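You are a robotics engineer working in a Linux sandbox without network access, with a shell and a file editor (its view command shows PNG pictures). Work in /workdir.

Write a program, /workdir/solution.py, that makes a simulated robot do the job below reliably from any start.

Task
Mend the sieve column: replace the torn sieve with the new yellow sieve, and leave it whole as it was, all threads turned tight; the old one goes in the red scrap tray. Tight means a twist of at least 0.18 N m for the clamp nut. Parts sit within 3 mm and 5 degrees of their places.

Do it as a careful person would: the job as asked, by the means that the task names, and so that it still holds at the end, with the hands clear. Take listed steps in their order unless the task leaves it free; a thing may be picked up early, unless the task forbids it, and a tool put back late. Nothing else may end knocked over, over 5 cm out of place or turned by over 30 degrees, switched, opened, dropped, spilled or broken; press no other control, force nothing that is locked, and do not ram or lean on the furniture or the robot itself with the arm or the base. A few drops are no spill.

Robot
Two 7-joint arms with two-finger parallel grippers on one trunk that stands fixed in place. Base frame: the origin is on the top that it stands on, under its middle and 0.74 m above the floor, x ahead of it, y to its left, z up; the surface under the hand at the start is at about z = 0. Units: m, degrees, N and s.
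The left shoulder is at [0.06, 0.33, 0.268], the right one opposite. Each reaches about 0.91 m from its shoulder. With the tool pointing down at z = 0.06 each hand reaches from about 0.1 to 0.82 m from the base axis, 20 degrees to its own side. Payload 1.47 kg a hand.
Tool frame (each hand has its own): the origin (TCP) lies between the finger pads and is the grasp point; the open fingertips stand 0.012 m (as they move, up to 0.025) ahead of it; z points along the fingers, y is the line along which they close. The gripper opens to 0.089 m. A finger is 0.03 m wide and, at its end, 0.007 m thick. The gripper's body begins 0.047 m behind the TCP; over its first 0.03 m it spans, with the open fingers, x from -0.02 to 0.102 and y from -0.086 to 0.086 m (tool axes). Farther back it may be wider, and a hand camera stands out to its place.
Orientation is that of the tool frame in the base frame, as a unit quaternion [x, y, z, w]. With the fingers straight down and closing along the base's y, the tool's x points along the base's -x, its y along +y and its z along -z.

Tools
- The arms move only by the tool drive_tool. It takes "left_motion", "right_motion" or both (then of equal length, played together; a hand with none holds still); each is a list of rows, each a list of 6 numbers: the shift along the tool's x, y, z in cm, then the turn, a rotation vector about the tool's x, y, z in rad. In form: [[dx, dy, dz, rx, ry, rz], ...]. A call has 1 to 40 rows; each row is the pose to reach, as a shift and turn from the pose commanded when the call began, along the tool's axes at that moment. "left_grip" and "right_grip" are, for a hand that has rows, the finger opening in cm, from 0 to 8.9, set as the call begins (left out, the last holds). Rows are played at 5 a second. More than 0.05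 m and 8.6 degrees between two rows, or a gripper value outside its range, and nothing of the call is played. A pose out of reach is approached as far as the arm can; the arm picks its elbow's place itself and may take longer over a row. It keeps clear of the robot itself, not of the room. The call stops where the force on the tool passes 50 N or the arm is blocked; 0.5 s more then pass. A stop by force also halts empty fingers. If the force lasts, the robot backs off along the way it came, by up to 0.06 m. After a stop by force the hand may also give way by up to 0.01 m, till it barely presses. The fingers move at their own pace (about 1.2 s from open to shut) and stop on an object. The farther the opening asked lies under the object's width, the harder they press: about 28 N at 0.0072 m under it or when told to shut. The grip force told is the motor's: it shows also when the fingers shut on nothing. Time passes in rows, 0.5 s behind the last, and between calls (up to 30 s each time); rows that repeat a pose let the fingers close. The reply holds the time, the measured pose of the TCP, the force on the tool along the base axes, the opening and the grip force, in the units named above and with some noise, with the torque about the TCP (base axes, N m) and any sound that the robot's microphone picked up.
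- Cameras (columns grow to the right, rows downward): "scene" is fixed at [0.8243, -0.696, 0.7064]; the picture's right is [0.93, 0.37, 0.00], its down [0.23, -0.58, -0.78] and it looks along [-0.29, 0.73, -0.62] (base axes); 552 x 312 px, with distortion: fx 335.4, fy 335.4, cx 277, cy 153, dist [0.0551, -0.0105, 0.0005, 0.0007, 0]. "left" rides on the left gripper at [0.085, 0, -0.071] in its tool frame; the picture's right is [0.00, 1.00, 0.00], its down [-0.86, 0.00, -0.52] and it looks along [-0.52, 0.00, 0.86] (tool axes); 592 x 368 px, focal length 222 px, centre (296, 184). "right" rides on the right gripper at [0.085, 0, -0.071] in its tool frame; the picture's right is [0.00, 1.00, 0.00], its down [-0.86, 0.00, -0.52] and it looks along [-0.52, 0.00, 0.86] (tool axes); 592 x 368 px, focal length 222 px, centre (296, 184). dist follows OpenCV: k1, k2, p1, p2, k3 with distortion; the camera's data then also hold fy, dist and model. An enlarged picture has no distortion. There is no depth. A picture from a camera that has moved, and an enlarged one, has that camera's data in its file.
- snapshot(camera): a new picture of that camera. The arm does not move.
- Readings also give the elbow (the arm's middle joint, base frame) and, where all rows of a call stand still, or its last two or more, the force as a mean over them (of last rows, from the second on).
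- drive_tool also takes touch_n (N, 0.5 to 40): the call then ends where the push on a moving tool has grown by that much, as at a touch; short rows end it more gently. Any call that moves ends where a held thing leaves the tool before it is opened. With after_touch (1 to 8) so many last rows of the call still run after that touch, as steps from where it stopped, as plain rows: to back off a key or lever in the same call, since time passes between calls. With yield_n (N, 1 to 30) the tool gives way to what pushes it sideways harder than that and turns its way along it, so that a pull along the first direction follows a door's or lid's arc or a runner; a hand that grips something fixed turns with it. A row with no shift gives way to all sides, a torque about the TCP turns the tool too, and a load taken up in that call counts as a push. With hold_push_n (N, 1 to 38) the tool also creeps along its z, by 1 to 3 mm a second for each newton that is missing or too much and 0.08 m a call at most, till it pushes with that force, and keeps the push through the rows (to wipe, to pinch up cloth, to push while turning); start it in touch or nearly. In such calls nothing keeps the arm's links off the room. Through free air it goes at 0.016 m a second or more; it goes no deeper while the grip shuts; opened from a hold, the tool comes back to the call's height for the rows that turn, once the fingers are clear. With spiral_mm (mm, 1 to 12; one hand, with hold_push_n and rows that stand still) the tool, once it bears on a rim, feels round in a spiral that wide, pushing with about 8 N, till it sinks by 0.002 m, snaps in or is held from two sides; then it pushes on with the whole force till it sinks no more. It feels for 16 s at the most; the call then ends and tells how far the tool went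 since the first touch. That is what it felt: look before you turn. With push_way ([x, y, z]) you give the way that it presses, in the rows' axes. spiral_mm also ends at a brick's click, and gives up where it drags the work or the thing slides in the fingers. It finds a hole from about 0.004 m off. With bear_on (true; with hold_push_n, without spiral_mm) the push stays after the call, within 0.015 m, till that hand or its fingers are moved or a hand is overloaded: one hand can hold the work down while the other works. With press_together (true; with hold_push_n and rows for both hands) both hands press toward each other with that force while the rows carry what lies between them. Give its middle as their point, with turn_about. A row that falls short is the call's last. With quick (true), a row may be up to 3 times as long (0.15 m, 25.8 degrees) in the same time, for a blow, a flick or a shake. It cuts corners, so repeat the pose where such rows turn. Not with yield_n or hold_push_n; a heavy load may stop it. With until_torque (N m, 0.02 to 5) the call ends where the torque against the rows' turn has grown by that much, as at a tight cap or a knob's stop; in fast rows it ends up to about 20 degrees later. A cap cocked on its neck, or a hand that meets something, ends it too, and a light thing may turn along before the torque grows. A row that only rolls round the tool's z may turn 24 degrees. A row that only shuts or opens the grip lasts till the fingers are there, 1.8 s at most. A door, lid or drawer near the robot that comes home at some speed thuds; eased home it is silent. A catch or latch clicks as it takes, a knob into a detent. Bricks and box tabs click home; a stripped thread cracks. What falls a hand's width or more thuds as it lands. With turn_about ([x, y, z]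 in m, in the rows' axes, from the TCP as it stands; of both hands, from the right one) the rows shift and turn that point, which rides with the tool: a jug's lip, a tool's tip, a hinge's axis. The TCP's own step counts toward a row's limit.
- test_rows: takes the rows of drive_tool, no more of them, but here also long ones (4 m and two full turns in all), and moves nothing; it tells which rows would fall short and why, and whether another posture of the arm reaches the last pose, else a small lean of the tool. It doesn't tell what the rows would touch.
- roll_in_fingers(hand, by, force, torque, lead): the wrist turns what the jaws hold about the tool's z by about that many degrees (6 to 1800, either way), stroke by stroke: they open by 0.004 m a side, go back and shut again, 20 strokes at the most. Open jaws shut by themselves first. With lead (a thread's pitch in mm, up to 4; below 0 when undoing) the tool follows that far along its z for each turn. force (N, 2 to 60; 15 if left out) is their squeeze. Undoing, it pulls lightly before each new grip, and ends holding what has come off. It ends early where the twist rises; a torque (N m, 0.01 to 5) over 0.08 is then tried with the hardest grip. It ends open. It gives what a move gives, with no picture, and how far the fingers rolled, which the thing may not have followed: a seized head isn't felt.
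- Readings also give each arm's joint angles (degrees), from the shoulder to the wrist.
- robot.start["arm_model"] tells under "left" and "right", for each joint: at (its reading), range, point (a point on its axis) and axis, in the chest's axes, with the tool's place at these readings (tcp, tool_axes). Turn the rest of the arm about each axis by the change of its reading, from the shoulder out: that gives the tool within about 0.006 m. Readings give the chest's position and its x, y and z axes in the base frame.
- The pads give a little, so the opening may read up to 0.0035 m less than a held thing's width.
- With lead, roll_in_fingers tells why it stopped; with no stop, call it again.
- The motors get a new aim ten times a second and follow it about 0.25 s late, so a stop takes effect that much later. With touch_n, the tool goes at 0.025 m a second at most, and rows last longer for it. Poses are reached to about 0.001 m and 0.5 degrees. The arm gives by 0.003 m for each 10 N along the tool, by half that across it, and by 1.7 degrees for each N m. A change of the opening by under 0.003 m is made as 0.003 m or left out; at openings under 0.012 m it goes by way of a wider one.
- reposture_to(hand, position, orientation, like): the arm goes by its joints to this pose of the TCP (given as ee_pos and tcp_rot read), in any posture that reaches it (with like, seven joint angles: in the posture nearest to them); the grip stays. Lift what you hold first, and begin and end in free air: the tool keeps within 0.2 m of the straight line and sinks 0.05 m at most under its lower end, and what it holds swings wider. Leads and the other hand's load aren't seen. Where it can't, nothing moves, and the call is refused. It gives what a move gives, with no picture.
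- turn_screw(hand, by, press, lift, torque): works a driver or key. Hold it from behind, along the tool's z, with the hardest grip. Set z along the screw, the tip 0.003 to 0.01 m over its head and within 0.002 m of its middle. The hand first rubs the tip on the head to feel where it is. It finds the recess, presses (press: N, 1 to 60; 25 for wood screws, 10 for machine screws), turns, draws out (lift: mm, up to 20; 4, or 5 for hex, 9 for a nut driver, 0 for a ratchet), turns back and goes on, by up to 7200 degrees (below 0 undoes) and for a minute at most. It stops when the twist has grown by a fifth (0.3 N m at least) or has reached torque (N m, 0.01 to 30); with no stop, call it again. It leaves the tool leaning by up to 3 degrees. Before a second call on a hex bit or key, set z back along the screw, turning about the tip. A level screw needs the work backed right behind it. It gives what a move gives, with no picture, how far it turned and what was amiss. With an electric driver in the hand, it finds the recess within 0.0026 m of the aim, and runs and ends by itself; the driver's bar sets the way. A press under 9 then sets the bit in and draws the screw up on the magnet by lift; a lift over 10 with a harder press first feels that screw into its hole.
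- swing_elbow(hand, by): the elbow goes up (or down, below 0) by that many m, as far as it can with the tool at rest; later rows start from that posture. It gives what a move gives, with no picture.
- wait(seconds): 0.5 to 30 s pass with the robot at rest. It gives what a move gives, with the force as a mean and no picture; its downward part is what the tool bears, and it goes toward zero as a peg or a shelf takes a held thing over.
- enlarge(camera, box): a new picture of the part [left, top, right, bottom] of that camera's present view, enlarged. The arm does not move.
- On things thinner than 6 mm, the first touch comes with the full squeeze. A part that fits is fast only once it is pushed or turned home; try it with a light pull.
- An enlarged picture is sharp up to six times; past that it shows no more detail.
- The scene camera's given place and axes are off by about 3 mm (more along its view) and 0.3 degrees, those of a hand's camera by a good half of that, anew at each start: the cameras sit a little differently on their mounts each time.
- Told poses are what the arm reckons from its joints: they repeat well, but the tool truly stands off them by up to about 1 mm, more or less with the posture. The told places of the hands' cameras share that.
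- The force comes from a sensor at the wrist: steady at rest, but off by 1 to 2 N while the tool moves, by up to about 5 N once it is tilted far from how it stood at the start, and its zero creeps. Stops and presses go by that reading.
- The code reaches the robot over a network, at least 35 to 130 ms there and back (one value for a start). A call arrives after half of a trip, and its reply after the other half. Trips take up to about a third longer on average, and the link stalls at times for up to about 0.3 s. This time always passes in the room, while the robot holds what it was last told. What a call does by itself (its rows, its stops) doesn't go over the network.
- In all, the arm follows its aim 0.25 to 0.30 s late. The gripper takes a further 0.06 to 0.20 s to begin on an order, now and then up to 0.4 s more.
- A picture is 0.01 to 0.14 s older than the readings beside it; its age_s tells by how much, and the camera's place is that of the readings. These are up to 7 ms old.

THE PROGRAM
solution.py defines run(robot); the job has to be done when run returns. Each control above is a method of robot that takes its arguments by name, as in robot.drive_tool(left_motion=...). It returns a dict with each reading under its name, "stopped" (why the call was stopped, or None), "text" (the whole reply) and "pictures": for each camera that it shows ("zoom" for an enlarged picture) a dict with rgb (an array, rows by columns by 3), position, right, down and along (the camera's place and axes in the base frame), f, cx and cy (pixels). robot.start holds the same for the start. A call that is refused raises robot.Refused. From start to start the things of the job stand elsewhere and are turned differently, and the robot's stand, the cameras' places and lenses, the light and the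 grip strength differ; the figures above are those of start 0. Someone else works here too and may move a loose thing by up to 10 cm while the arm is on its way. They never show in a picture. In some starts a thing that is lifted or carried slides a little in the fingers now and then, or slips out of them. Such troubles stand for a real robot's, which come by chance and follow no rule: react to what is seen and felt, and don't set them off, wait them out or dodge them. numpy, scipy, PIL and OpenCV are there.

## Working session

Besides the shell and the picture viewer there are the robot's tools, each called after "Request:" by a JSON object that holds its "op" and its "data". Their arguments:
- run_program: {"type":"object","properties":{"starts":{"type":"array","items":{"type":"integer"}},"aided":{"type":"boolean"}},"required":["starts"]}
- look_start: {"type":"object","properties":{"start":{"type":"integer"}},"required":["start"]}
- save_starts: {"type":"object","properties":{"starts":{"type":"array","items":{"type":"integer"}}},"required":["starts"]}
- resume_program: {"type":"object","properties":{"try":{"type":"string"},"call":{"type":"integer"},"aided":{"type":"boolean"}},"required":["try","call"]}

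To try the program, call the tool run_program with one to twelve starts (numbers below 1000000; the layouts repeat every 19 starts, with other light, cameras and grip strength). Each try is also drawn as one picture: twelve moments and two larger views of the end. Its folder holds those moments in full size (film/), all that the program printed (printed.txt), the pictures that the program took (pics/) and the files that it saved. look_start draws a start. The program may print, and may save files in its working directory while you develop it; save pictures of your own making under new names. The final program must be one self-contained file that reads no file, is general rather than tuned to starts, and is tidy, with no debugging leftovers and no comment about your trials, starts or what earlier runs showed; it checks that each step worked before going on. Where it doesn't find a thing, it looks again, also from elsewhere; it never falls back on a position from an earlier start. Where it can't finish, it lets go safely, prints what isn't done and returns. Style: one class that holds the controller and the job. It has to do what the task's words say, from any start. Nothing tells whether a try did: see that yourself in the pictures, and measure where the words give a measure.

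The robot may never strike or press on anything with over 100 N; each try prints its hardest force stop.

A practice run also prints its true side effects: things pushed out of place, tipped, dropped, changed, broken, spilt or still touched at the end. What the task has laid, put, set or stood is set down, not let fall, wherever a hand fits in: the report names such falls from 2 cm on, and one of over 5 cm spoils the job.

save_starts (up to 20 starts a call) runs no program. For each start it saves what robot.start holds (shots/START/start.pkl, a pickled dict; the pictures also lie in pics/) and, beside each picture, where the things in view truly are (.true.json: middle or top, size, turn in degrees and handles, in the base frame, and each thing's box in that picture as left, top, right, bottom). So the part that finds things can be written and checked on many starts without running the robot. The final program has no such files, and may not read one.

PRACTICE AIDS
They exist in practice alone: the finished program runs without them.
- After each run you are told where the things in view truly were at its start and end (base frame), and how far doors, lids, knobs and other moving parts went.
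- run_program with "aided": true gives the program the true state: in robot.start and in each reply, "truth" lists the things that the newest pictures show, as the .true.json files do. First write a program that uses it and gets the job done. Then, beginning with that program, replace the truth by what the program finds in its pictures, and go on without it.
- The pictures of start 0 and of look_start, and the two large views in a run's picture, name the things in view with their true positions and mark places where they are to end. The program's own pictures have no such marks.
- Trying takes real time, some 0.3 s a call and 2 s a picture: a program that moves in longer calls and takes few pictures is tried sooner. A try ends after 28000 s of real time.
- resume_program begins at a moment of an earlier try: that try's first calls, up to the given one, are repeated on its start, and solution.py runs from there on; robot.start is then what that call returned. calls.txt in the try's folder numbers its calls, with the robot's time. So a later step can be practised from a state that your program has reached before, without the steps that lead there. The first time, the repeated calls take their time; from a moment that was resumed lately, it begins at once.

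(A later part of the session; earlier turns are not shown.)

```bash
cd /workdir && cat p1.py
```

```text
"""Mends the sieve column: takes the clamp apart, swaps the torn sieve, builds it up again."""
from collections import namedtuple
from itertools import product
from types import SimpleNamespace

import cv2
import numpy as np
from scipy import ndimage
from scipy.spatial.transform import Rotation

norm = np.linalg.norm
AHEAD, ACROSS, UP = np.eye(3)
FINEST = .0009                             # the last search width of an edge fit
MOUNT_ERROR = [.002] * 3 + [.004] * 3      # how far a hand camera may sit off its told pose


# ---------------------------------------------------------------- poses (4 x 4 matrices)

def pose(position=(0, 0, 0), yaw=0.):
    T = np.eye(4)
    T[:3, :3] = Rotation.from_euler('z', yaw, degrees=True).as_matrix()
    T[:3, 3] = position
    return T


def turned(axis, degrees):
    T = np.eye(4)
    T[:3, :3] = Rotation.from_rotvec(np.radians(degrees) * np.array(axis, float)).as_matrix()
    return T


def small_move(d):
    """The pose of a shift d[:3] and a rotation vector d[3:]."""
    T = np.eye(4)
    T[:3, :3] = cv2.Rodrigues(np.array(d[3:6], float))[0]
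    T[:3, 3] = d[:3]
    return T


def shifted(T, by):
    moved = T.copy()
    moved[:3, 3] += by
    return moved


def inverse(T):
    inv = np.eye(4)
    inv[:3, :3] = T[:3, :3].T
    inv[:3, 3] = -T[:3, :3].T @ T[:3, 3]
    return inv


def apply(T, points):
    return np.asarray(points) @ T[:3, :3].T + T[:3, 3]


def heading(v):
    return np.degrees(np.arctan2(v[1], v[0]))


def wrap(degrees, period=360.):
    return (degrees + period / 2) % period - period / 2


def tilt(T):
    return np.degrees(np.arccos(np.clip(T[2, 2], -1, 1)))


def angle_between(A, B):
    return np.degrees(np.arccos(np.clip((np.trace(A[:3, :3].T @ B[:3, :3]) - 1) / 2, -1, 1)))


def swing(a, b):
    """The rotation vector of the shortest turn from direction a to direction b."""
    axis = np.cross(a, b)
    return axis / (norm(axis) + 1e-12) * np.arctan2(norm(axis), a @ b)


def levelled(T, up=UP):
    """The pose turned the shortest way till its z points up."""
    return shifted(small_move(np.r_[0, 0, 0, swing(T[:3, 2], up)]) @ shifted(T, -T[:3, 3]), T[:3, 3])


def pointing_down(position, yaw, lean=(0, 0, 0)):
    """A tool pose whose camera looks toward `yaw`, leaned by a rotation vector."""
    return shifted(small_move(np.r_[0, 0, 0, lean]) @ pose(yaw=yaw) @ np.diag([-1., 1, -1, 1]), position)


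def tool_yaw(T):
    return heading(-levelled(T, -UP)[:3, 0])


# ---------------------------------------------------------------- shapes (lists of solids)

Solid = namedtuple('Solid', 'centre half bore sharp', defaults=[True])


def box(x, y, z):
    low, high = np.array([x, y, z], float).T
    return Solid((low + high) / 2, (high - low) / 2, None)


def tube(radius, low, high, bore=0., x=0.):
    return Solid(np.array([x, 0., (low + high) / 2]), np.array([radius, radius, (high - low) / 2]), bore)


def ring(radius, z, x=0.):
    """A circular edge with no body."""
    return tube(radius, z, z, radius, x)


def filler(*sizes):
    """A tube that takes up room but shows no edges."""
    return tube(*sizes)._replace(sharp=False)


def moved(shape, by):
    return [s._replace(centre=s.centre + by) for s in shape]


def skin(shape, spacing=.006):
    """Points all over the shape, for clearance checks."""
    return np.vstack([outline([s], s.centre + (1, 0, 0), spacing)[0] for s in shape])


def gripper(opening):
    """The hand in the tool frame: the two fingers first, then the body, the camera and the wrist."""
    tip = fingertip(opening)
    half = opening / 2
    fingers = [box((-.016, .016), sorted((side * half, side * (half + thick))), (tip - back, tip - front))
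               for thick, front, back in ((.007, 0, .016), (.013, .016, .055)) for side in (-1, 1)]
    links = [box((-.016, .016), sorted((side * half, side * (half + .042))), (-.075, tip - .05))
             for side in (-1, 1)]
    return fingers + links + [box((-.02, .02), (-.05, .05), (-.08, -.047)),
                              box((-.06, .04), (-.045, .045), (-.25, -.08)),
                              box((.068, .105), (-.021, .021), (-.105, -.058)),
                              box((.04, .09), (-.021, .021), (-.14, -.085))]


def fingertip(opening):
    """How far the fingertips stand ahead of the TCP."""
    return float(np.interp(opening, (.028, .045, .06, .075, .089), (.025, .024, .021, .017, .012)))


def chord(p, d, radius):
    """Where the rays p + t d enter and leave an endless cylinder about z."""
    a = np.maximum((d[:, :2] ** 2).sum(1), 1e-12)
    b = (p[:, :2] * d[:, :2]).sum(1) / a
    square = b * b - ((p[:, :2] ** 2).sum(1) - radius ** 2) / a
    root = np.where(square > 0, np.sqrt(np.abs(square)), -1e3)
    return -b - root, -b + root


def hidden(shape, points, eye, grow):
    """Which points the shape, grown by so much, hides from the eye."""
    d = eye - points
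    d[np.abs(d) < 1e-9] = 1e-9
    hit = np.zeros(len(points), bool)
    for s in shape:
        half = s.half + grow
        if s.half[2] == 0 or half.min() <= 0:
            continue
        p = points - s.centre
        t0, t1 = (-half - p) / d, (half - p) / d
        near, far = np.minimum(t0, t1).max(1).clip(0), np.maximum(t0, t1).min(1).clip(max=1)
        if s.bore is not None:
            enter, leave = chord(p, d, half[0])
            near, far = np.maximum(near, enter), np.minimum(far, leave)
        if s.bore:
            enter, leave = chord(p, d, s.bore - grow)
            far = np.where((enter <= near) & (leave >= far), -1, far)
        hit |= near < far
    return hit


def distance(shape, points):
    """The distance of each point from the shape, below zero inside it."""
    best = np.full(len(points), np.inf)
    for s in shape:
        p = np.abs(points - s.centre)
        if s.bore is None:
            q = p - s.half
        else:
            r = np.hypot(p[:, 0], p[:, 1])
            q = np.c_[np.maximum(r - s.half[0], s.bore - r if s.bore else -1), p[:, 2] - s.half[2]]
        best = np.minimum(best, norm(q.clip(0), axis=1) + q.max(1).clip(max=0))
    return best


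def outline(shape, eye, spacing=.002):
    """Points on the shape's edges and on its contours as seen from the eye, with their tangents."""
    points, tangents = [], []

    def line(a, b):
        n = int(np.clip(norm(b - a) / spacing, 2, 60))
        points.append(a + np.outer((np.arange(n) + .5) / n, b - a))
        tangents.append(np.tile((b - a) / norm(b - a), (n, 1)))

    for s in shape:
        if s.bore is None:
            for along, u, v in product(range(3), (-1, 1), (-1, 1)):
                line(*(s.centre + s.half * np.roll((end, u, v), along) for end in (-1, 1)))
            continue
        for r, z in product(sorted({s.half[0], s.bore} - {0}), sorted({-s.half[2], s.half[2]})):
            a = np.linspace(0, 2 * np.pi, int(np.clip(2 * np.pi * r / spacing, 20, 90)), endpoint=False)
            points.append(s.centre + np.c_[r * np.cos(a), r * np.sin(a), np.full(len(a), z)])
            tangents.append(np.c_[-np.sin(a), np.cos(a), 0 * a])
        to_eye = (eye - s.centre)[:2]
        if s.half[2] > 0 and norm(to_eye) > s.half[0]:
            for a in np.arctan2(to_eye[1], to_eye[0]) + np.arccos(s.half[0] / norm(to_eye)) * np.array([-1, 1]):
                side = s.centre + s.half[0] * np.array([np.cos(a), np.sin(a), 0])
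                line(side - s.half[2] * UP, side + s.half[2] * UP)
    return np.vstack(points), np.vstack(tangents)


ROD = .066          # half the distance between the rods
ROD_TIP = .183
BASE = [box((-.09, .09), (-.048, .048), (0, .01)), tube(.035, .01, .014)] \
    + [tube(.03, z, z + .024) for z in (.02, .044)] + [tube(.03, .068, .092, .0285)] \
    + [s for x in (-ROD, ROD) for s in (tube(.0034, .016, .152, x=x), tube(.008, .152, .159, x=x),
                                        tube(.004, .159, .1813, x=x), ring(.003, ROD_TIP, x))]
SIEVE = [tube(.03, .006, .03, .0285), ring(.0285, .0076), ring(.026, 0)] + [ring(.0245, z) for z in (0, .0025, .0076)] \
    + [filler(.0287, .004, .0076, .0245), filler(.026, 0, .004, .0245), filler(.0247, .0018, .0025)]
COVER = [tube(.028, 0, .005), tube(.0298, .005, .0085), tube(.013, .0085, .022), ring(.012, .023)]
BAR = [box((-.0818, .0818), (-.0119, .0119), (0, .01))] \
    + [ring(.0056, z, x) for x in (-ROD, ROD) for z in (0, .01)]
NUT = [tube(.008, 0, .009), tube(.0138, .009, .02), ring(.0131, .021), ring(.0042, .021), ring(.0042, 0)]
TRAY = [box((-.07, .07), y, (0, .03)) for y in ((-.07, -.066), (.066, .07))] \
    + [box(x, (-.07, .07), (0, .03)) for x in ((-.07, -.066), (.066, .07))]


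# ---------------------------------------------------------------- pictures

def make_view(picture, camera, mount, blockers):
    """A picture with its camera model; blockers are the (shape, pose) pairs that may hide things in it."""
    told = np.eye(4)
    u, _, vt = np.linalg.svd(np.array([picture['right'], picture['down'], picture['along']], float).T)
    told[:3, :3], told[:3, 3] = u @ vt, picture['position']
    rgb = np.asarray(picture['rgb'], np.float32)
    return SimpleNamespace(
        camera=camera, told=told, T=told @ small_move(mount), blockers=blockers, rgb=rgb, blurs={}, masks={}, open=None,
        f=np.array([picture['f'], picture.get('fy', picture['f'])]), dist=picture.get('dist'),
        centre=np.array([picture['cx'], picture['cy']]) - .5, size=np.array(rgb.shape[1::-1]))


def to_pixels(view, local):
    """Pixel places of points given in the camera's frame."""
    xy = local[..., :2] / np.maximum(local[..., 2:], 1e-3)
    if view.dist is not None:
        k1, k2, p1, p2, k3 = view.dist
        x, y = np.moveaxis(xy.clip(-1.3, 1.3), -1, 0)
        r = x * x + y * y
        radial = 1 + r * (k1 + r * (k2 + r * k3))
        xy = np.stack([x * radial + 2 * p1 * x * y + p2 * (r + 2 * x * x),
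                       y * radial + 2 * p2 * x * y + p1 * (r + 2 * y * y)], -1)
    return xy * view.f + view.centre


def project(view, points):
    return to_pixels(view, apply(inverse(view.T), points))


def in_sight(view, points, pixels, border=2):
    seen = ((pixels > border) & (pixels < view.size - 1 - border)).all(-1)
    for shape, T in view.blockers:
        back = inverse(T)
        seen[seen] = ~hidden(shape, apply(back, points[seen]), apply(back, view.T[:3, 3]), .001)
    return seen


def lookup(image, pixels):
    """The image's values at these pixel places, interpolated."""
    flat = pixels.reshape(-1, 2).clip(-1e4, 1e4).astype(np.float32)
    grid = np.pad(flat, ((0, -len(flat) % 1024 or 1024), (0, 0))).reshape(-1, 1024, 2)
    values = cv2.remap(image, grid, None, cv2.INTER_LINEAR, borderMode=cv2.BORDER_REPLICATE)
    return values.reshape(grid.size // 2, -1)[:len(flat)].reshape(pixels.shape[:-1] + image.shape[2:])


def blurred(view, pixels):
    """The picture on a logarithmic scale, which brings out dark edges, blurred by about so much."""
    level = max(0, round(np.log2(pixels / .6)))
    if level not in view.blurs:
        view.blurs[level] = cv2.GaussianBlur(np.log(view.rgb + 30), (0, 0), .6 * 2 ** level)
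    return view.blurs[level]


def visible_edges(view, shape, T, spacing=.002):
    """The shape's edge points that the view shows: in its own frame, as pixels, and their normals."""
    eye = apply(inverse(T), view.T[:3, 3])
    points, tangents = outline([s for s in shape if s.sharp], eye, spacing)
    world = apply(T, points)
    pixels = project(view, world)
    along = project(view, apply(T, points + 1e-4 * tangents)) - pixels
    along /= norm(along, axis=1, keepdims=True) + 1e-12
    seen = in_sight(view, world, pixels) & ~hidden(shape, points, eye, -.0002)
    return points[seen], pixels[seen], np.c_[-along[:, 1], along[:, 0]][seen]


def match_edges(view, shape, T, reach):
    """Looks up to `reach` metres across each edge of the shape for the picture's edge there."""
    points, pixels, normals = visible_edges(view, shape, T)
    if len(points) < 4:
        return None
    scale = view.f[0] / apply(inverse(view.T) @ T, points)[:, 2]
    step = np.maximum(reach * scale / 8, .35)
    across = np.outer(step, np.arange(-9, 10))[:, :, None, None] * normals[:, None, None]
    sideways = np.outer(np.maximum(step, .8), (-1.5, 0, 1.5))[:, None, :, None] * normals[:, None, None, ::-1] * (1, -1)
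    profile = lookup(blurred(view, .7 * np.median(step)), pixels[:, None, None] + across + sideways).mean(2)
    contrast = np.sqrt(((profile[:, 2:] - profile[:, :-2]) ** 2).mean(2)) / np.minimum(step, 1)[:, None]
    before, middle, after = contrast[:, :-2], contrast[:, 1:-1], contrast[:, 2:]
    offsets = np.arange(-7, 8)
    merit = ((middle >= before) & (middle > after)) * middle / (middle + .15) * np.exp(-offsets ** 2 / 50)
    pick = np.arange(len(points)), merit.argmax(1)
    fine = (after - before)[pick] / (2 * (2 * middle - before - after)[pick] + 1e-9)
    offset = (offsets[pick[1]] + fine.clip(-.5, .5)) * step
    strength = np.clip((middle[pick] * (merit[pick] > 0) - .03) / .09, 0, 1)
    return SimpleNamespace(view=view, points=points, normals=normals, found=pixels + offset[:, None] * normals,
                           strength=strength, scale=scale, off=np.abs(offset))


def fit(views, shape, T, freedom, reach=.004, mount=None, pivot=None):
    """Moves the shape till its edges lie on those of the pictures.

    `freedom` tells how far it may be off along and about the axes of `pivot` (m, rad), by default the base
    axes at the shape. With `mount`, the error of the camera's mount is fitted too. Returns the pose, the share
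    of the edges that were found, and the mount.
    """
    spread = np.r_[freedom, MOUNT_ERROR if mount is not None else np.zeros(6)]
    free = np.flatnonzero(spread)
    state = np.r_[np.zeros(6), mount if mount is not None else np.zeros(6)]
    pivot = pose(T[:3, 3]) if pivot is None else pivot

    def placed(x):
        return pivot @ small_move(x) @ inverse(pivot) @ T

    def misses(x, matches):
        at = placed(x)
        cameras = (m.view.T if mount is None else m.view.told @ small_move(x[6:]) for m in matches)
        return np.concatenate([((to_pixels(m.view, apply(inverse(camera) @ at, m.points)) - m.found)
                                * m.normals).sum(1) for m, camera in zip(matches, cameras)])

    reaches = [reach] + [reach * .6 ** i for i in range(12) if reach * .6 ** i > FINEST] + [FINEST] * 2
    for now in reaches:
        matches = [m for m in (match_edges(v, shape, placed(state), now) for v in views) if m]
        if not matches:
            return T, 0., mount
        strength, scale = (np.concatenate([getattr(m, key) for m in matches]) for key in ('strength', 'scale'))
        noise = np.hypot(.3, scale * now / 6)
        miss = misses(state, matches) / noise
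        slopes = np.array([(misses(state + 1e-6 * np.eye(12)[i], matches) / noise - miss) / 1e-6 for i in free]).T
        change = np.zeros(len(free))
        for _ in range(5):
            weight = .2 * strength / (1 + (miss + slopes @ change) ** 2 / 2)
            change = -np.linalg.solve((slopes.T * weight) @ slopes + np.diag(spread[free] ** -2.),
                                      (slopes.T * weight) @ miss + state[free] / spread[free] ** 2)
        state[free] += change
        if mount is not None:
            for view in views:
                view.T = view.told @ small_move(state[6:])
    close = np.abs(misses(state, matches)) < np.hypot(.9, scale * .0005)
    return placed(state), float((strength * close).sum() / (len(close) + 4)), state[6:]


def edge_support(view, shape, T, shifts, blur):
    """How well the picture's edges, give or take `blur` metres, bear the shape out at each shift from T."""
    bare = SimpleNamespace(**{**vars(view), 'blockers': []})
    points, _, normals = visible_edges(bare, shape, T, .006)
    if len(points) < 10:
        return np.zeros(len(shifts))
    every = len(points) // 70 + 1
    world, normals = apply(T, points[::every]), normals[::every]
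    span = max(1., blur * view.f[0] / norm(T[:3, 3] - view.T[:3, 3]))
    pixels = project(view, world + shifts[:, None])
    image = blurred(view, .7 * span)
    across, along = (norm(lookup(image, pixels + span * n) - lookup(image, pixels - span * n), axis=-1)
                     for n in (normals, normals[:, ::-1] * (1, -1)))
    support = np.clip(across - 1.5 * along - .03, 0, None)
    return (support / (support + .12) * (lookup(open_pixels(view), pixels) > .5)).mean(1)


def open_pixels(view):
    """The picture's mask of what no known thing covers."""
    if view.open is None:
        view.open = np.ones(view.size[::-1], np.float32)
        for shape, T in view.blockers:
            for s in shape:
                local = apply(inverse(view.T) @ T, skin([s._replace(half=s.half + .001)], .01))
                if (local[:, 2] > .01).sum() > 3:
                    corners = to_pixels(view, local[local[:, 2] > .01]).clip(-3000, 3000).astype(np.int32)
                    cv2.fillConvexPoly(view.open, cv2.convexHull(corners), 0)
        view.open[[0, -1]] = view.open[:, [0, -1]] = 0
    return view.open


def unexplained(view, things):
    """The view with the edges of the known things masked out."""
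    marks = np.zeros(view.size[::-1], np.uint8)
    for thing in things:
        columns, rows = visible_edges(view, thing.shape, thing.T, .001)[1].round().astype(int).T
        marks[rows, columns] = 1
    return SimpleNamespace(**{**vars(view), 'open': open_pixels(view) * (1 - cv2.dilate(marks, np.ones((4, 4))))})


def colour_mask(view, colour):
    if colour not in view.masks:
        r, g, b = np.moveaxis(cv2.GaussianBlur(view.rgb, (0, 0), .8) + 6, 2, 0)
        view.masks[colour] = {'red': (r > 1.7 * g) & (r > 1.7 * b),
                              'yellow': (np.minimum(r, g) > 1.9 * b) & (r < 1.45 * g) & (g < 1.25 * r),
                              'green': (g > 1.4 * r) & (g > 1.15 * b),
                              'blue': (b > 1.6 * r) & (b > 1.15 * g),
                              'dark': (g < max(130, .85 * np.median(g))) & (np.abs(r - b) < 15 + .1 * g)
                              }[colour].astype(np.float32)
        view.masks[colour][[0, -1]] = view.masks[colour][:, [0, -1]] = 0
    return view.masks[colour]


def colour_share(view, colour, points):
    """The share of the points (last axis but one) that show the colour."""
    return lookup(colour_mask(view, colour), project(view, points)).mean(-1)


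def grid(x, y, step):
    """Points on the table between these limits, as an array of rows (x) by columns (y) by 3."""
    return np.stack(np.meshgrid(np.arange(*x, step), np.arange(*y, step), [0.], indexing='ij'), -1)[:, :, 0]


def block(half, step):
    """Points that fill a box of these half sizes about the origin."""
    return step * np.array(list(product(*(range(-int(h / step), int(h / step) + 1) for h in half))), float)


def circle(radius, z, count=12):
    a = np.linspace(0, 2 * np.pi, count, endpoint=False)
    return np.c_[radius * np.cos(a), radius * np.sin(a), np.full(count, z)]


def column_chance(view, places):
    """How much each place looks like the foot of the column, by the colours of its bands."""
    toward = (view.T[:3, 3] - places) * (1, 1, 0)
    toward /= norm(toward, axis=-1, keepdims=True)
    wall = np.stack([places + .03 * apply(pose(yaw=a), toward) for a in (-55, -25, 0, 25, 55)], -2)
    shares = [colour_share(view, colour, wall + z * UP)
              for colour, z in (('blue', .056), ('green', .08), ('yellow', .104), ('red', .128))]
    return np.mean(shares, 0) * (np.minimum(shares[0], shares[1]) > .05)


def patch_chance(view, colour, places, inner, outer, z):
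    """How much each place looks like the middle of a patch of that colour and size."""
    inside = np.vstack([circle(inner * share, z) for share in (.5, 1)])
    return (colour_share(view, colour, places[..., None, :] + inside)
            - colour_share(view, colour, places[..., None, :] + circle(outer, z, 24)))


def red_floor(view, T):
    """Of what the view shows of the tray's floor, were the tray at T: the share that is red."""
    points = apply(T, block((.065, .065, 0), .008) + .004 * UP)
    pixels = project(view, points)
    seen = in_sight(view, points, pixels)
    return lookup(colour_mask(view, 'red'), pixels)[seen].sum() / (seen.sum() + 10)


def painted(view, part, T, shifts=np.zeros((1, 3))):
    """For each shift from T: one where the view shows the part's colour, and less where it doesn't."""
    if part.colour is None:
        return np.ones(len(shifts))
    points = apply(T, np.vstack([circle(radius, z, 8) for radius, z in part.paint]))
    return np.clip(colour_share(view, part.colour, points + shifts[:, None]) / (.7 if part.colour == 'dark' else .4), .1, 1)


def label_votes(view, T):
    """For each degree round a sieve's wall: above zero where the view shows the label, below where it shows paint."""
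    eye = apply(inverse(T), view.T[:3, 3])
    wall = apply(T, np.stack([circle(.0301, z, 360) for z in (.027, .0125, .0145, .0195, .0215)]))
    pixels = project(view, wall)
    rgb = lookup(cv2.GaussianBlur(view.rgb, (0, 0), 1), pixels)
    paint = 1 - rgb.min(-1) / (rgb.max(-1) + 5)
    seen = in_sight(view, wall, pixels).all(0) & (np.abs(wrap(np.arange(360) - heading(eye))) < 48)
    return seen * (paint[0] > .25) * (np.clip(1 - paint[1:].mean(0) / paint[0], .2, .8) - .5) / .3


def slope(image):
    """How steeply the picture changes at each pixel."""
    return np.sqrt(sum((np.atleast_3d(cv2.Sobel(image, -1, *way)) ** 2).mean(2) for way in ((1, 0), (0, 1)))) / 8


def plain_ground(view, places):
    """Which of the places on the table the view shows with nothing on or before them."""
    soft = blurred(view, 2.4)
    plain = (slope(blurred(view, 1.2)) < .016) & (slope(soft[..., 2] - soft[..., 0]) < .004) & (open_pixels(view) > .5)
    plain = cv2.erode(plain.astype(np.float32), np.ones((3, 3)))
    seen = (lookup(plain, project(view, places)) > .5) & (norm(places - view.T[:3, 3], axis=-1) < .62)
    return ndimage.binary_erosion(seen, iterations=2)
```

```bash
cd /workdir && sed -n 1,420p p2.py
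```

```text
# ---------------------------------------------------------------- the robot and the job

SIDES = {'right': -1, 'left': 1}
SHOULDERS = {hand: np.array([.06, side * .33, .268]) for hand, side in SIDES.items()}
REST = {hand: np.array([.33, side * .42, .34]) for hand, side in SIDES.items()}
WINDING = (30, 330)     # the tool's yaw against the arm's bearing, as far as the wrist turns
LEAN = (-35, 60)        # how far the tool may lean near the table, with its camera down or up
PITCH = .00125          # of the rods' thread
THREAD = .0084          # how far a nut rises till it is free
TORQUE = .45            # the twist that the nuts are tightened with
ASKEW = 30              # the tilt up to which a part is taken as if it stood upright
LABEL = 29              # half the angle that a sieve's label spans
CELL = .004
TABLE = grid((.1, .8), (-.64, .64), CELL)


# Upright, a part is gripped `width` wide with the fingertips `tip` above its foot; on its way down it meets the
# clamp `entry` above its seat and comes to rest `rest` above it. Fallen, it lies at one of the tilts `lies`, is
# gripped `girth` wide at `waist` above its foot, and may be let go at the tilts `stages` on its way back up.
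# Pictures tell its turn about those of its axes that `turns` marks, and its colour on the circles `paint`.
KINDS = {'nut': dict(shape=NUT, width=.0276, tip=.003, entry=.014, rest=.008,
                     lies=(0, 57, 90, 180), girth=.0276, waist=.0145, stages=(0, 57, 90, 105, 180),
                     turns=(1, 1, 0), paint=((.009, .011), (.009, .018))),
         'bar': dict(shape=BAR, width=.0238, tip=.002, entry=.024, rest=0,
                     lies=(0,), girth=.0238, waist=.005, stages=(0,),
                     turns=(0, 1, 1), paint=()),
         'cover': dict(shape=COVER, width=.026, tip=.0105, entry=.005, rest=0,
                       lies=(0, 141, 180), girth=.0575, waist=.0065, stages=(0, 25, 50, 135, 180),
                       turns=(1, 1, 0), paint=((.024, .005), (.008, .015))),
         'sieve': dict(shape=SIEVE, width=.06, tip=.0085, entry=.006, rest=0,
                       lies=(0, 90, 180), girth=.06, waist=.018, stages=(0, 20, 40, 90, 105, 180),
                       turns=(1, 1, 0), paint=((.029, .01), (.029, .026)))}


def cells(points):
    """Where the points lie on a map of the table, as columns and rows."""
    return (points[..., 1::-1] - TABLE[0, 0, 1::-1]) / CELL


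def depth_into(mask):
    """For each cell of a map, how far it lies inside the mask; below zero outside."""
    return (CELL * (ndimage.distance_transform_edt(mask) - ndimage.distance_transform_edt(~mask))).astype(np.float32)


def make_thing(name, shape, **more):
    return SimpleNamespace(name=name, shape=shape, skin=skin(shape), T=None, lost=True, **more)


def make_part(name, kind, seat, colour=None):
    """A loose part whose seat is given in the clamp's frame."""
    return make_thing(name, kind=kind, colour=colour, seat=pose(seat), seated=False, screwed=kind == 'nut',
                      label_known=False, fell=False, checked=False, snags=[], **KINDS[kind])


def heights(part, T=None):
    """The heights of the part's lowest and highest point."""
    z = apply(part.T if T is None else T, part.skin)[:, 2]
    return z.min(), z.max()


def middle(part, T=None):
    return apply(part.T if T is None else T, part.skin[:, 2].max() / 2 * UP)


def overhead(place):
    """How high the hand has to get over a place on the table, or over one on the column."""
    return np.r_[place[:2], max(place[2] + .08, .245) if place[2] > .07 else .13]


def lying(part, pitch, yaw):
    """The pose in which the part, tipped toward `yaw`, touches the ground with its middle over the origin."""
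    T = pose(yaw=yaw) @ turned(ACROSS, pitch)
    return shifted(T, -middle(part, T) * (1, 1, 0) - heights(part, T)[0] * UP)


def attitudes(part, pitches, yaws):
    return [lying(part, pitch, yaw) for pitch in pitches for yaw in (yaws if pitch % 180 or part.kind == 'bar' else [0])]


class SieveJob:
    """Drives the robot, one hand at a time, and keeps track of where the things are.

    A step that doesn't go as it should raises RuntimeError; the hand then lets go, looks again and retries.
    """

    def __init__(self, robot):
        self.robot = robot
        self.reading = robot.start
        self.hand = 'left'
        self.aims = {hand: self.tool(hand) for hand in SHOULDERS}
        self.lenses = {hand: make_view(robot.start['pictures'][hand], hand, np.zeros(6), []) for hand in SHOULDERS}
        self.cameras = {hand: inverse(self.aims[hand]) @ lens.told for hand, lens in self.lenses.items()}
        self.mounts = {}
        self.load = self.hold = None
        self.table = np.zeros(TABLE.shape[:2], bool)
        self.ground = self.table.copy()
        self.tall_distance = np.ones(self.table.shape, np.float32)
        self.edge_distance = self.tall_distance.copy()

        self.clamp = make_thing('clamp', BASE)
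        self.tray = make_thing('scrap tray', TRAY)
        self.nuts = [make_part('clamp nut', 'nut', (x, 0, .169), 'dark') for x in (-ROD, ROD)]
        self.bar = make_part('clamp bar', 'bar', (0, 0, .159))
        self.cover = make_part('sieve cover', 'cover', (0, 0, .135), 'dark')
        self.red = make_part('red sieve', 'sieve', (0, 0, .11), 'red')
        self.torn = make_part('torn sieve', 'sieve', (0, 0, .086), 'yellow')
        self.new = make_part('yellow sieve', 'sieve', (0, 0, .086), 'yellow')
        self.stack = [self.new, self.red, self.cover, self.bar]
        self.parts = [self.new, self.torn, self.red, self.cover, self.bar] + self.nuts

    # ------------------------------------------------------------ readings and calls

    def call(self, control, **arguments):
        try:
            self.reading = getattr(self.robot, control)(**arguments)
        except self.robot.Refused as refusal:
            raise RuntimeError(f'{control} was refused: {refusal}')
        if self.load:
            self.load.T = self.tool() @ self.hold
        return self.reading['stopped'] or ''

    def tool(self, hand=None):
        hand = hand or self.hand
        T = pose(self.reading[f'{hand}_ee_pos'])
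        T[:3, :3] = Rotation.from_quat(self.reading[f'{hand}_tcp_rot']).as_matrix()
        return T

    def opening(self, hand=None):
        return self.reading[f'{hand or self.hand}_opening']

    def joints(self):
        return self.reading[f'{self.hand}_joint angles']

    @property
    def aim(self):
        """The pose that the working hand was last told."""
        return self.aims[self.hand]

    @aim.setter
    def aim(self, T):
        self.aims[self.hand] = T

    def things(self, *but):
        return [t for t in [self.clamp, self.tray] + self.parts if not t.lost and not any(t is b for b in but)]

    # ------------------------------------------------------------ reach and clearance

    def bearing(self, position, hand=None):
        return heading(position - SHOULDERS[hand or self.hand])

    def winding(self, T):
        return (tool_yaw(T) - self.bearing(T[:3, 3])) % 360

    def reach_left(self, T, hand=None):
        """How much farther the arm could stretch at this tool pose."""
        arm = T[:3, 3] - .247 * T[:3, 2] - SHOULDERS[hand or self.hand]
        along = arm @ T[:3, 2]
        return .645 - np.hypot(along, norm(arm - along * T[:3, 2]) - .076)

    def reachable(self, T):
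        return self.reach_left(T) > 0 and WINDING[0] <= self.winding(T) <= WINDING[1]

    def spare_reach(self, hand, *positions):
        return min(self.reach_left(pointing_down(p, 0), hand) for p in positions)

    def forearm(self, T):
        """Points round the wrist and the end of the forearm."""
        wrist = T[:3, 3] - .247 * T[:3, 2]
        way = SHOULDERS[self.hand] + .25 * UP - wrist
        return np.vstack([wrist + along * way / norm(way) + block((.045,) * 3, .045) for along in (.03, .12)])

    def clearance(self, poses, opening, but=None, hold=None, floor=-.001):
        """The least gap between the hand at these poses, with `but` held at `hold`, and the other things."""
        shape = gripper(opening)
        points = skin(shape, .009)
        if hold is not None:
            points = np.vstack([points, apply(hold, but.skin)])
        world = np.vstack([apply(T, points) for T in poses] + [self.forearm(T) for T in poses if tilt(T) < 160])
        if world[:, 2].min() < floor:
            return -.1
        low = world[world[:, 2] < .28]
        gap = .006 + .2 * lookup(self.tall_distance, cells(low)).min(initial=1)
        for thing in self.things(but):
            local = apply(inverse(thing.T), world)
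            near = local[((local > thing.skin.min(0) - .03) & (local < thing.skin.max(0) + .03)).all(1)]
            gap = min(gap, distance(thing.shape, near).min(initial=1))
            outer = apply(thing.T, thing.skin)
            seen = np.vstack([apply(inverse(T), outer) for T in poses])
            gap = min(gap, distance(shape, seen[(seen[:, 2] < .05) & (np.abs(seen[:, :2]) < .13).all(1)]).min(initial=1))
        return gap

    @staticmethod
    def cheapest(options, gap_of, least=.001):
        """Of (cost, option) pairs, the option that is best once a narrow gap is added to its cost."""
        best, best_cost = None, np.inf
        for cost, option in sorted(options, key=lambda pair: pair[0])[:400]:
            if cost >= best_cost:
                break
            gap = gap_of(option)
            cost += 60 * max(0, .012 - gap)
            if gap > least and cost < best_cost:
                best, best_cost = option, cost
        return best

    # ------------------------------------------------------------ moving

    def line(self, start, goal, step=.04):
        """Tool poses from start to goal; the wrist takes the way round that it has room for."""
        windings = self.winding(start), self.winding(goal)
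        turn = windings[1] - windings[0] + wrap(self.bearing(goal[:3, 3]) - self.bearing(start[:3, 3]))
        if abs(wrap(turn)) < 10:
            turn = wrap(turn)
        first, last = (np.r_[T[:3, 3], swing(-UP, T[:3, 2])] for T in (start, goal))
        angle = np.hypot(turn, np.degrees(norm(last[3:] - first[3:])))
        count = int(max(norm(last[:3] - first[:3]) / step, angle / 8)) + 1
        yaw = tool_yaw(start)
        return [pointing_down((first + share * (last - first))[:3], yaw + share * turn,
                              (first + share * (last - first))[3:]) for share in np.arange(1, count + 1) / count]

    def rows(self, path):
        rows, turn = [], np.zeros(3)
        for T in path:
            step = inverse(self.aim) @ T
            vector = Rotation.from_matrix(step[:3, :3]).as_rotvec()
            turn = vector * (1 - 2 * np.pi / norm(vector)) if norm(vector - turn) > np.pi else vector
            rows.append(np.r_[100 * step[:3, 3], turn].round(6).tolist())
        return {f'{self.hand}_motion': rows}

    def drive(self, path, grip=None, **options):
        """Plays the poses. Returns whether a touch or a twist that was asked for ended the move."""
        if grip is not None:
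            options[f'{self.hand}_grip'] = 100 * grip
        for first in range(0, len(path), 40):
            stretch = path[first:first + 40]
            stopped = self.call('drive_tool', **self.rows(stretch), **options)
            if not stopped and ('out of reach' in self.reading['text'] or norm((self.tool() - stretch[-1])[:3, 3]) > .012):
                stopped = 'the arm fell short'
            if not stopped:
                self.aim = stretch[-1]
            elif "row's line" in stopped:
                way = stretch[-1][:3, 3] - self.aim[:3, 3]
                self.aim = shifted(self.aim, way * (way @ (self.tool() - self.aim)[:3, 3]) / (way @ way + 1e-12))
                return True
            else:
                self.aim = self.tool()
                if 'torque grew' in stopped:
                    return True
                if 'left the tool' in stopped and self.load:
                    self.lose_load()
                raise RuntimeError(stopped)
            if self.load and self.opening() < .004:
                self.lose_load()
        return False

    def glide(self, goal, step=.02, touch=None):
        """Moves straight; with `touch`, only till the push has grown by so much."""
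        return self.drive(self.line(self.aim, goal, step), **({'touch_n': touch} if touch else {}))

    def roll(self, degrees, advance=0., grip=None, **options):
        """Sets the fingers, then turns about the tool's z and advances along it."""
        count = int(abs(degrees) / 23.9) + 1
        path = [self.aim @ pose(advance * share * UP, degrees * share) for share in np.arange(1, count + 1) / count]
        return self.drive([self.aim] * (5 if grip is not None else 0) + path, grip, **options)

    def set_fingers(self, opening):
        self.drive([self.aim] * 5, opening)

    def route(self, start, goal, opening, part=None, hold=None):
        """The corners of a way up, across and down, no higher than the things on it ask for; None if there is none."""
        def raised(T, height):
            poses = (shifted(T, rise * UP) for rise in np.arange(height - T[2, 3], 0, -.005))
            return next((higher for higher in poses if self.reach_left(higher) >= stretch), T)

        def gap_of(corners):
            across = corners[:1] + self.line(*corners, .01)
            if min(self.reach_left(T) for T in across) < stretch:
                return -1
            return self.clearance(across, opening, part, hold, floor) - .004

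        stretch = min(0, self.reach_left(start)) - .002
        lowest, floor = min(start[2, 3], goal[2, 3]), .04 if norm((goal - start)[:2, 3]) > .06 else .009
        least = min(.002, *(self.clearance([T], opening, part, hold, -1) for T in (start, goal))) - .006
        corners = self.cheapest([(height - lowest, [raised(T, height) for T in (start, goal)])
                                 for height in np.arange(lowest, max(lowest + .01, .38), .02)], gap_of, least)
        return corners and [start] + corners + [goal]

    def along(self, corners, step):
        return [T for a, b in zip(corners, corners[1:]) if np.abs(a - b).max() > 1e-6 for T in self.line(a, b, step)]

    def raise_elbow(self):
        """Left alone, the elbow drifts to one side till the shoulder meets its stop."""
        if abs(self.joints()[2]) > 25:
            self.call('swing_elbow', hand=self.hand, by=.2)
        if abs(self.joints()[2]) > 30 and tilt(self.aim) > 175 \
                and self.clearance([self.aim], self.opening(), self.load, self.hold, .012) > .012:
            like = np.array(self.joints()) * (0, 1, 0, 1, 0, 1, 1)
            like[0] = -SIDES[self.hand] * self.bearing(self.aim[:3, 3])
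            self.call('reposture_to', hand=self.hand, position=self.aim[:3, 3].tolist(), like=like.tolist(),
                      orientation=Rotation.from_matrix(self.aim[:3, :3]).as_quat().tolist())

    def feel_way(self, goal):
        if self.glide(goal, .005, touch=8):
            raise RuntimeError('the hand met something on its way')

    def travel(self, goal, opening=None):
        """Goes up, across and down to the goal; it feels its way up or down where that leads close by something."""
        def close(a, b):
            return abs((a - b)[2, 3]) > .005 and self.clearance(self.line(a, b, .02), width, self.load, self.hold, -1) < .006

        self.raise_elbow()
        width = max(self.opening(), opening or 0)
        corners = self.route(self.aim, goal, width, self.load, self.hold)
        if corners is None:
            raise RuntimeError('there is no clear way for the hand')
        rise_close, sink_close = close(*corners[:2]), close(*corners[2:])
        if rise_close:
            self.feel_way(corners[1])
        corners = corners[1 if rise_close else 0:3 if sink_close else 4]
        self.drive(self.along(corners, .025 if self.load else .04) + corners[-1:], opening)
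        if sink_close:
            self.feel_way(goal)
        for _ in range(2):
            if norm((self.tool() - goal)[:3, 3]) < .0018 and angle_between(self.tool(), goal) < .7:
                return
            self.aim = self.tool()
            self.drive(self.line(self.aim, goal) + [goal])
        if norm((self.tool() - goal)[:3, 3]) > .006:
            raise RuntimeError('the hand fell short of its goal')

    def withdraw(self):
        side = SIDES[self.hand]
        if norm(self.aim[:3, 3] - REST[self.hand]) > .01:
            winding = np.clip(self.winding(self.aim), 180 - side * 60 - 80, 180 - side * 60 + 80)
            self.travel(pointing_down(REST[self.hand], self.bearing(REST[self.hand]) + winding))

    def use(self, hand):
        if hand != self.hand:
            self.withdraw()
            self.hand = hand

    # ------------------------------------------------------------ looking

    def view_of(self, picture, camera):
        hands = [(gripper(self.opening(hand))[:7 if hand == camera else None], self.tool(hand)) for hand in SHOULDERS]
        return make_view(picture, camera, self.mounts.get(camera, np.zeros(6)), hands)

    def snapshot(self, camera=None):
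        camera = camera or self.hand
        return self.view_of(self.robot.snapshot(camera=camera)['pictures'][camera], camera)

    def close_ups(self, points, radius):
        """Enlarged pictures by the working hand of those of the points that it has in view."""
        lens, views = self.lenses[self.hand], []
        for local in apply(inverse(self.tool() @ self.cameras[self.hand]), points):
            centre = to_pixels(lens, local)
            if local[2] < .02 or (centre < 0).any() or (centre > lens.size).any():
                continue
            half = np.clip(radius * lens.f[0] * norm(local) / local[2] ** 2, 31, lens.size[1] / 2) * lens.size / lens.size[1]
            centre = centre.clip(half, lens.size - half)
            box_ = np.r_[centre - half, centre + half].round().astype(int).tolist()
            views.append(self.view_of(self.robot.enlarge(camera=self.hand, box=box_)['pictures']['zoom'], self.hand))
        return views

    def past(self, views, *seen):
        """The views, knowing that all things but these may stand in the way."""
        others = [(thing.shape, thing.T) for thing in self.things(*seen)]
        return [SimpleNamespace(**{**vars(view), 'blockers': view.blockers + others, 'open': None}) for view in views]

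    def pictures_of(self, part):
        if part.kind == 'bar':
            return [self.snapshot()] + self.close_ups(apply(part.T, [(-ROD, 0, .01), (ROD, 0, .01)]), .022)
        low, high = part.skin.min(0), part.skin.max(0)
        return self.close_ups(apply(part.T, [(low + high) / 2]), .012 + high[0])

    def pictures_of_clamp(self):
        return [self.snapshot()] + self.close_ups(apply(self.clamp.T, [(-ROD, 0, .175), (ROD, 0, .175)]), .022)

    def hover_over(self, point, yaws=None, back=0., above=.04, opening=None):
        """Brings the hand over a point, or `back` short of it, clear of everything and with the point in sight."""
        yaws = tool_yaw(self.aim) + np.arange(0, 360, 15) if yaws is None else yaws
        others = [thing for thing in self.things() if distance(thing.shape, apply(inverse(thing.T), [point]))[0] > .007]
        options = []
        for yaw, rise, short in product(yaws, (0, .02, .05, .09, .14, .2), (0, .045, .09)):
            T = pointing_down(point + (above + rise) * UP - short * pose(yaw=yaw)[:3, 0], yaw)
            if self.reachable(T):
                options.append((abs(self.winding(T) - self.winding(self.aim)) / 500 + 4 * abs(short - back)
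                                + T[2, 3] + abs(T[2, 3] - self.aim[2, 3]) / 2, T))

        def gap_of(T):
            sight = np.array([point, (T @ self.cameras[self.hand])[:3, 3]])
            blind = any(hidden(thing.shape, local[:1], local[1], .006)[0]
                        for thing in others for local in [apply(inverse(thing.T), sight)])
            return min(self.clearance([T], max(self.opening(), opening or 0)), .002 if blind else 1)

        goal = self.cheapest(options, gap_of)
        if goal is None:
            raise RuntimeError('the camera finds no place to look from')
        self.travel(goal, opening)

    # ------------------------------------------------------------ finding the things

    def place_clamp(self, T):
        for part in self.parts:
            if part.seated:
                part.T = T @ inverse(self.clamp.T) @ part.T
        self.clamp.T, self.clamp.lost = T, False

    def assembly(self):
        """The clamp with what sits on it: as one shape, and as a list of things."""
        seated = [part for part in self.parts if part.seated]
        shapes = [moved(part.shape, (inverse(self.clamp.T) @ part.T)[:3, 3]) for part in seated]
        return sum(shapes, BASE), [self.clamp] + seated

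    def column_top(self):
        return max([heights(part)[1] for part in self.parts if part.seated and part.kind != 'nut'] + [.092])

    @staticmethod
    def best_turn(views, shape, position, yaws, radius):
```

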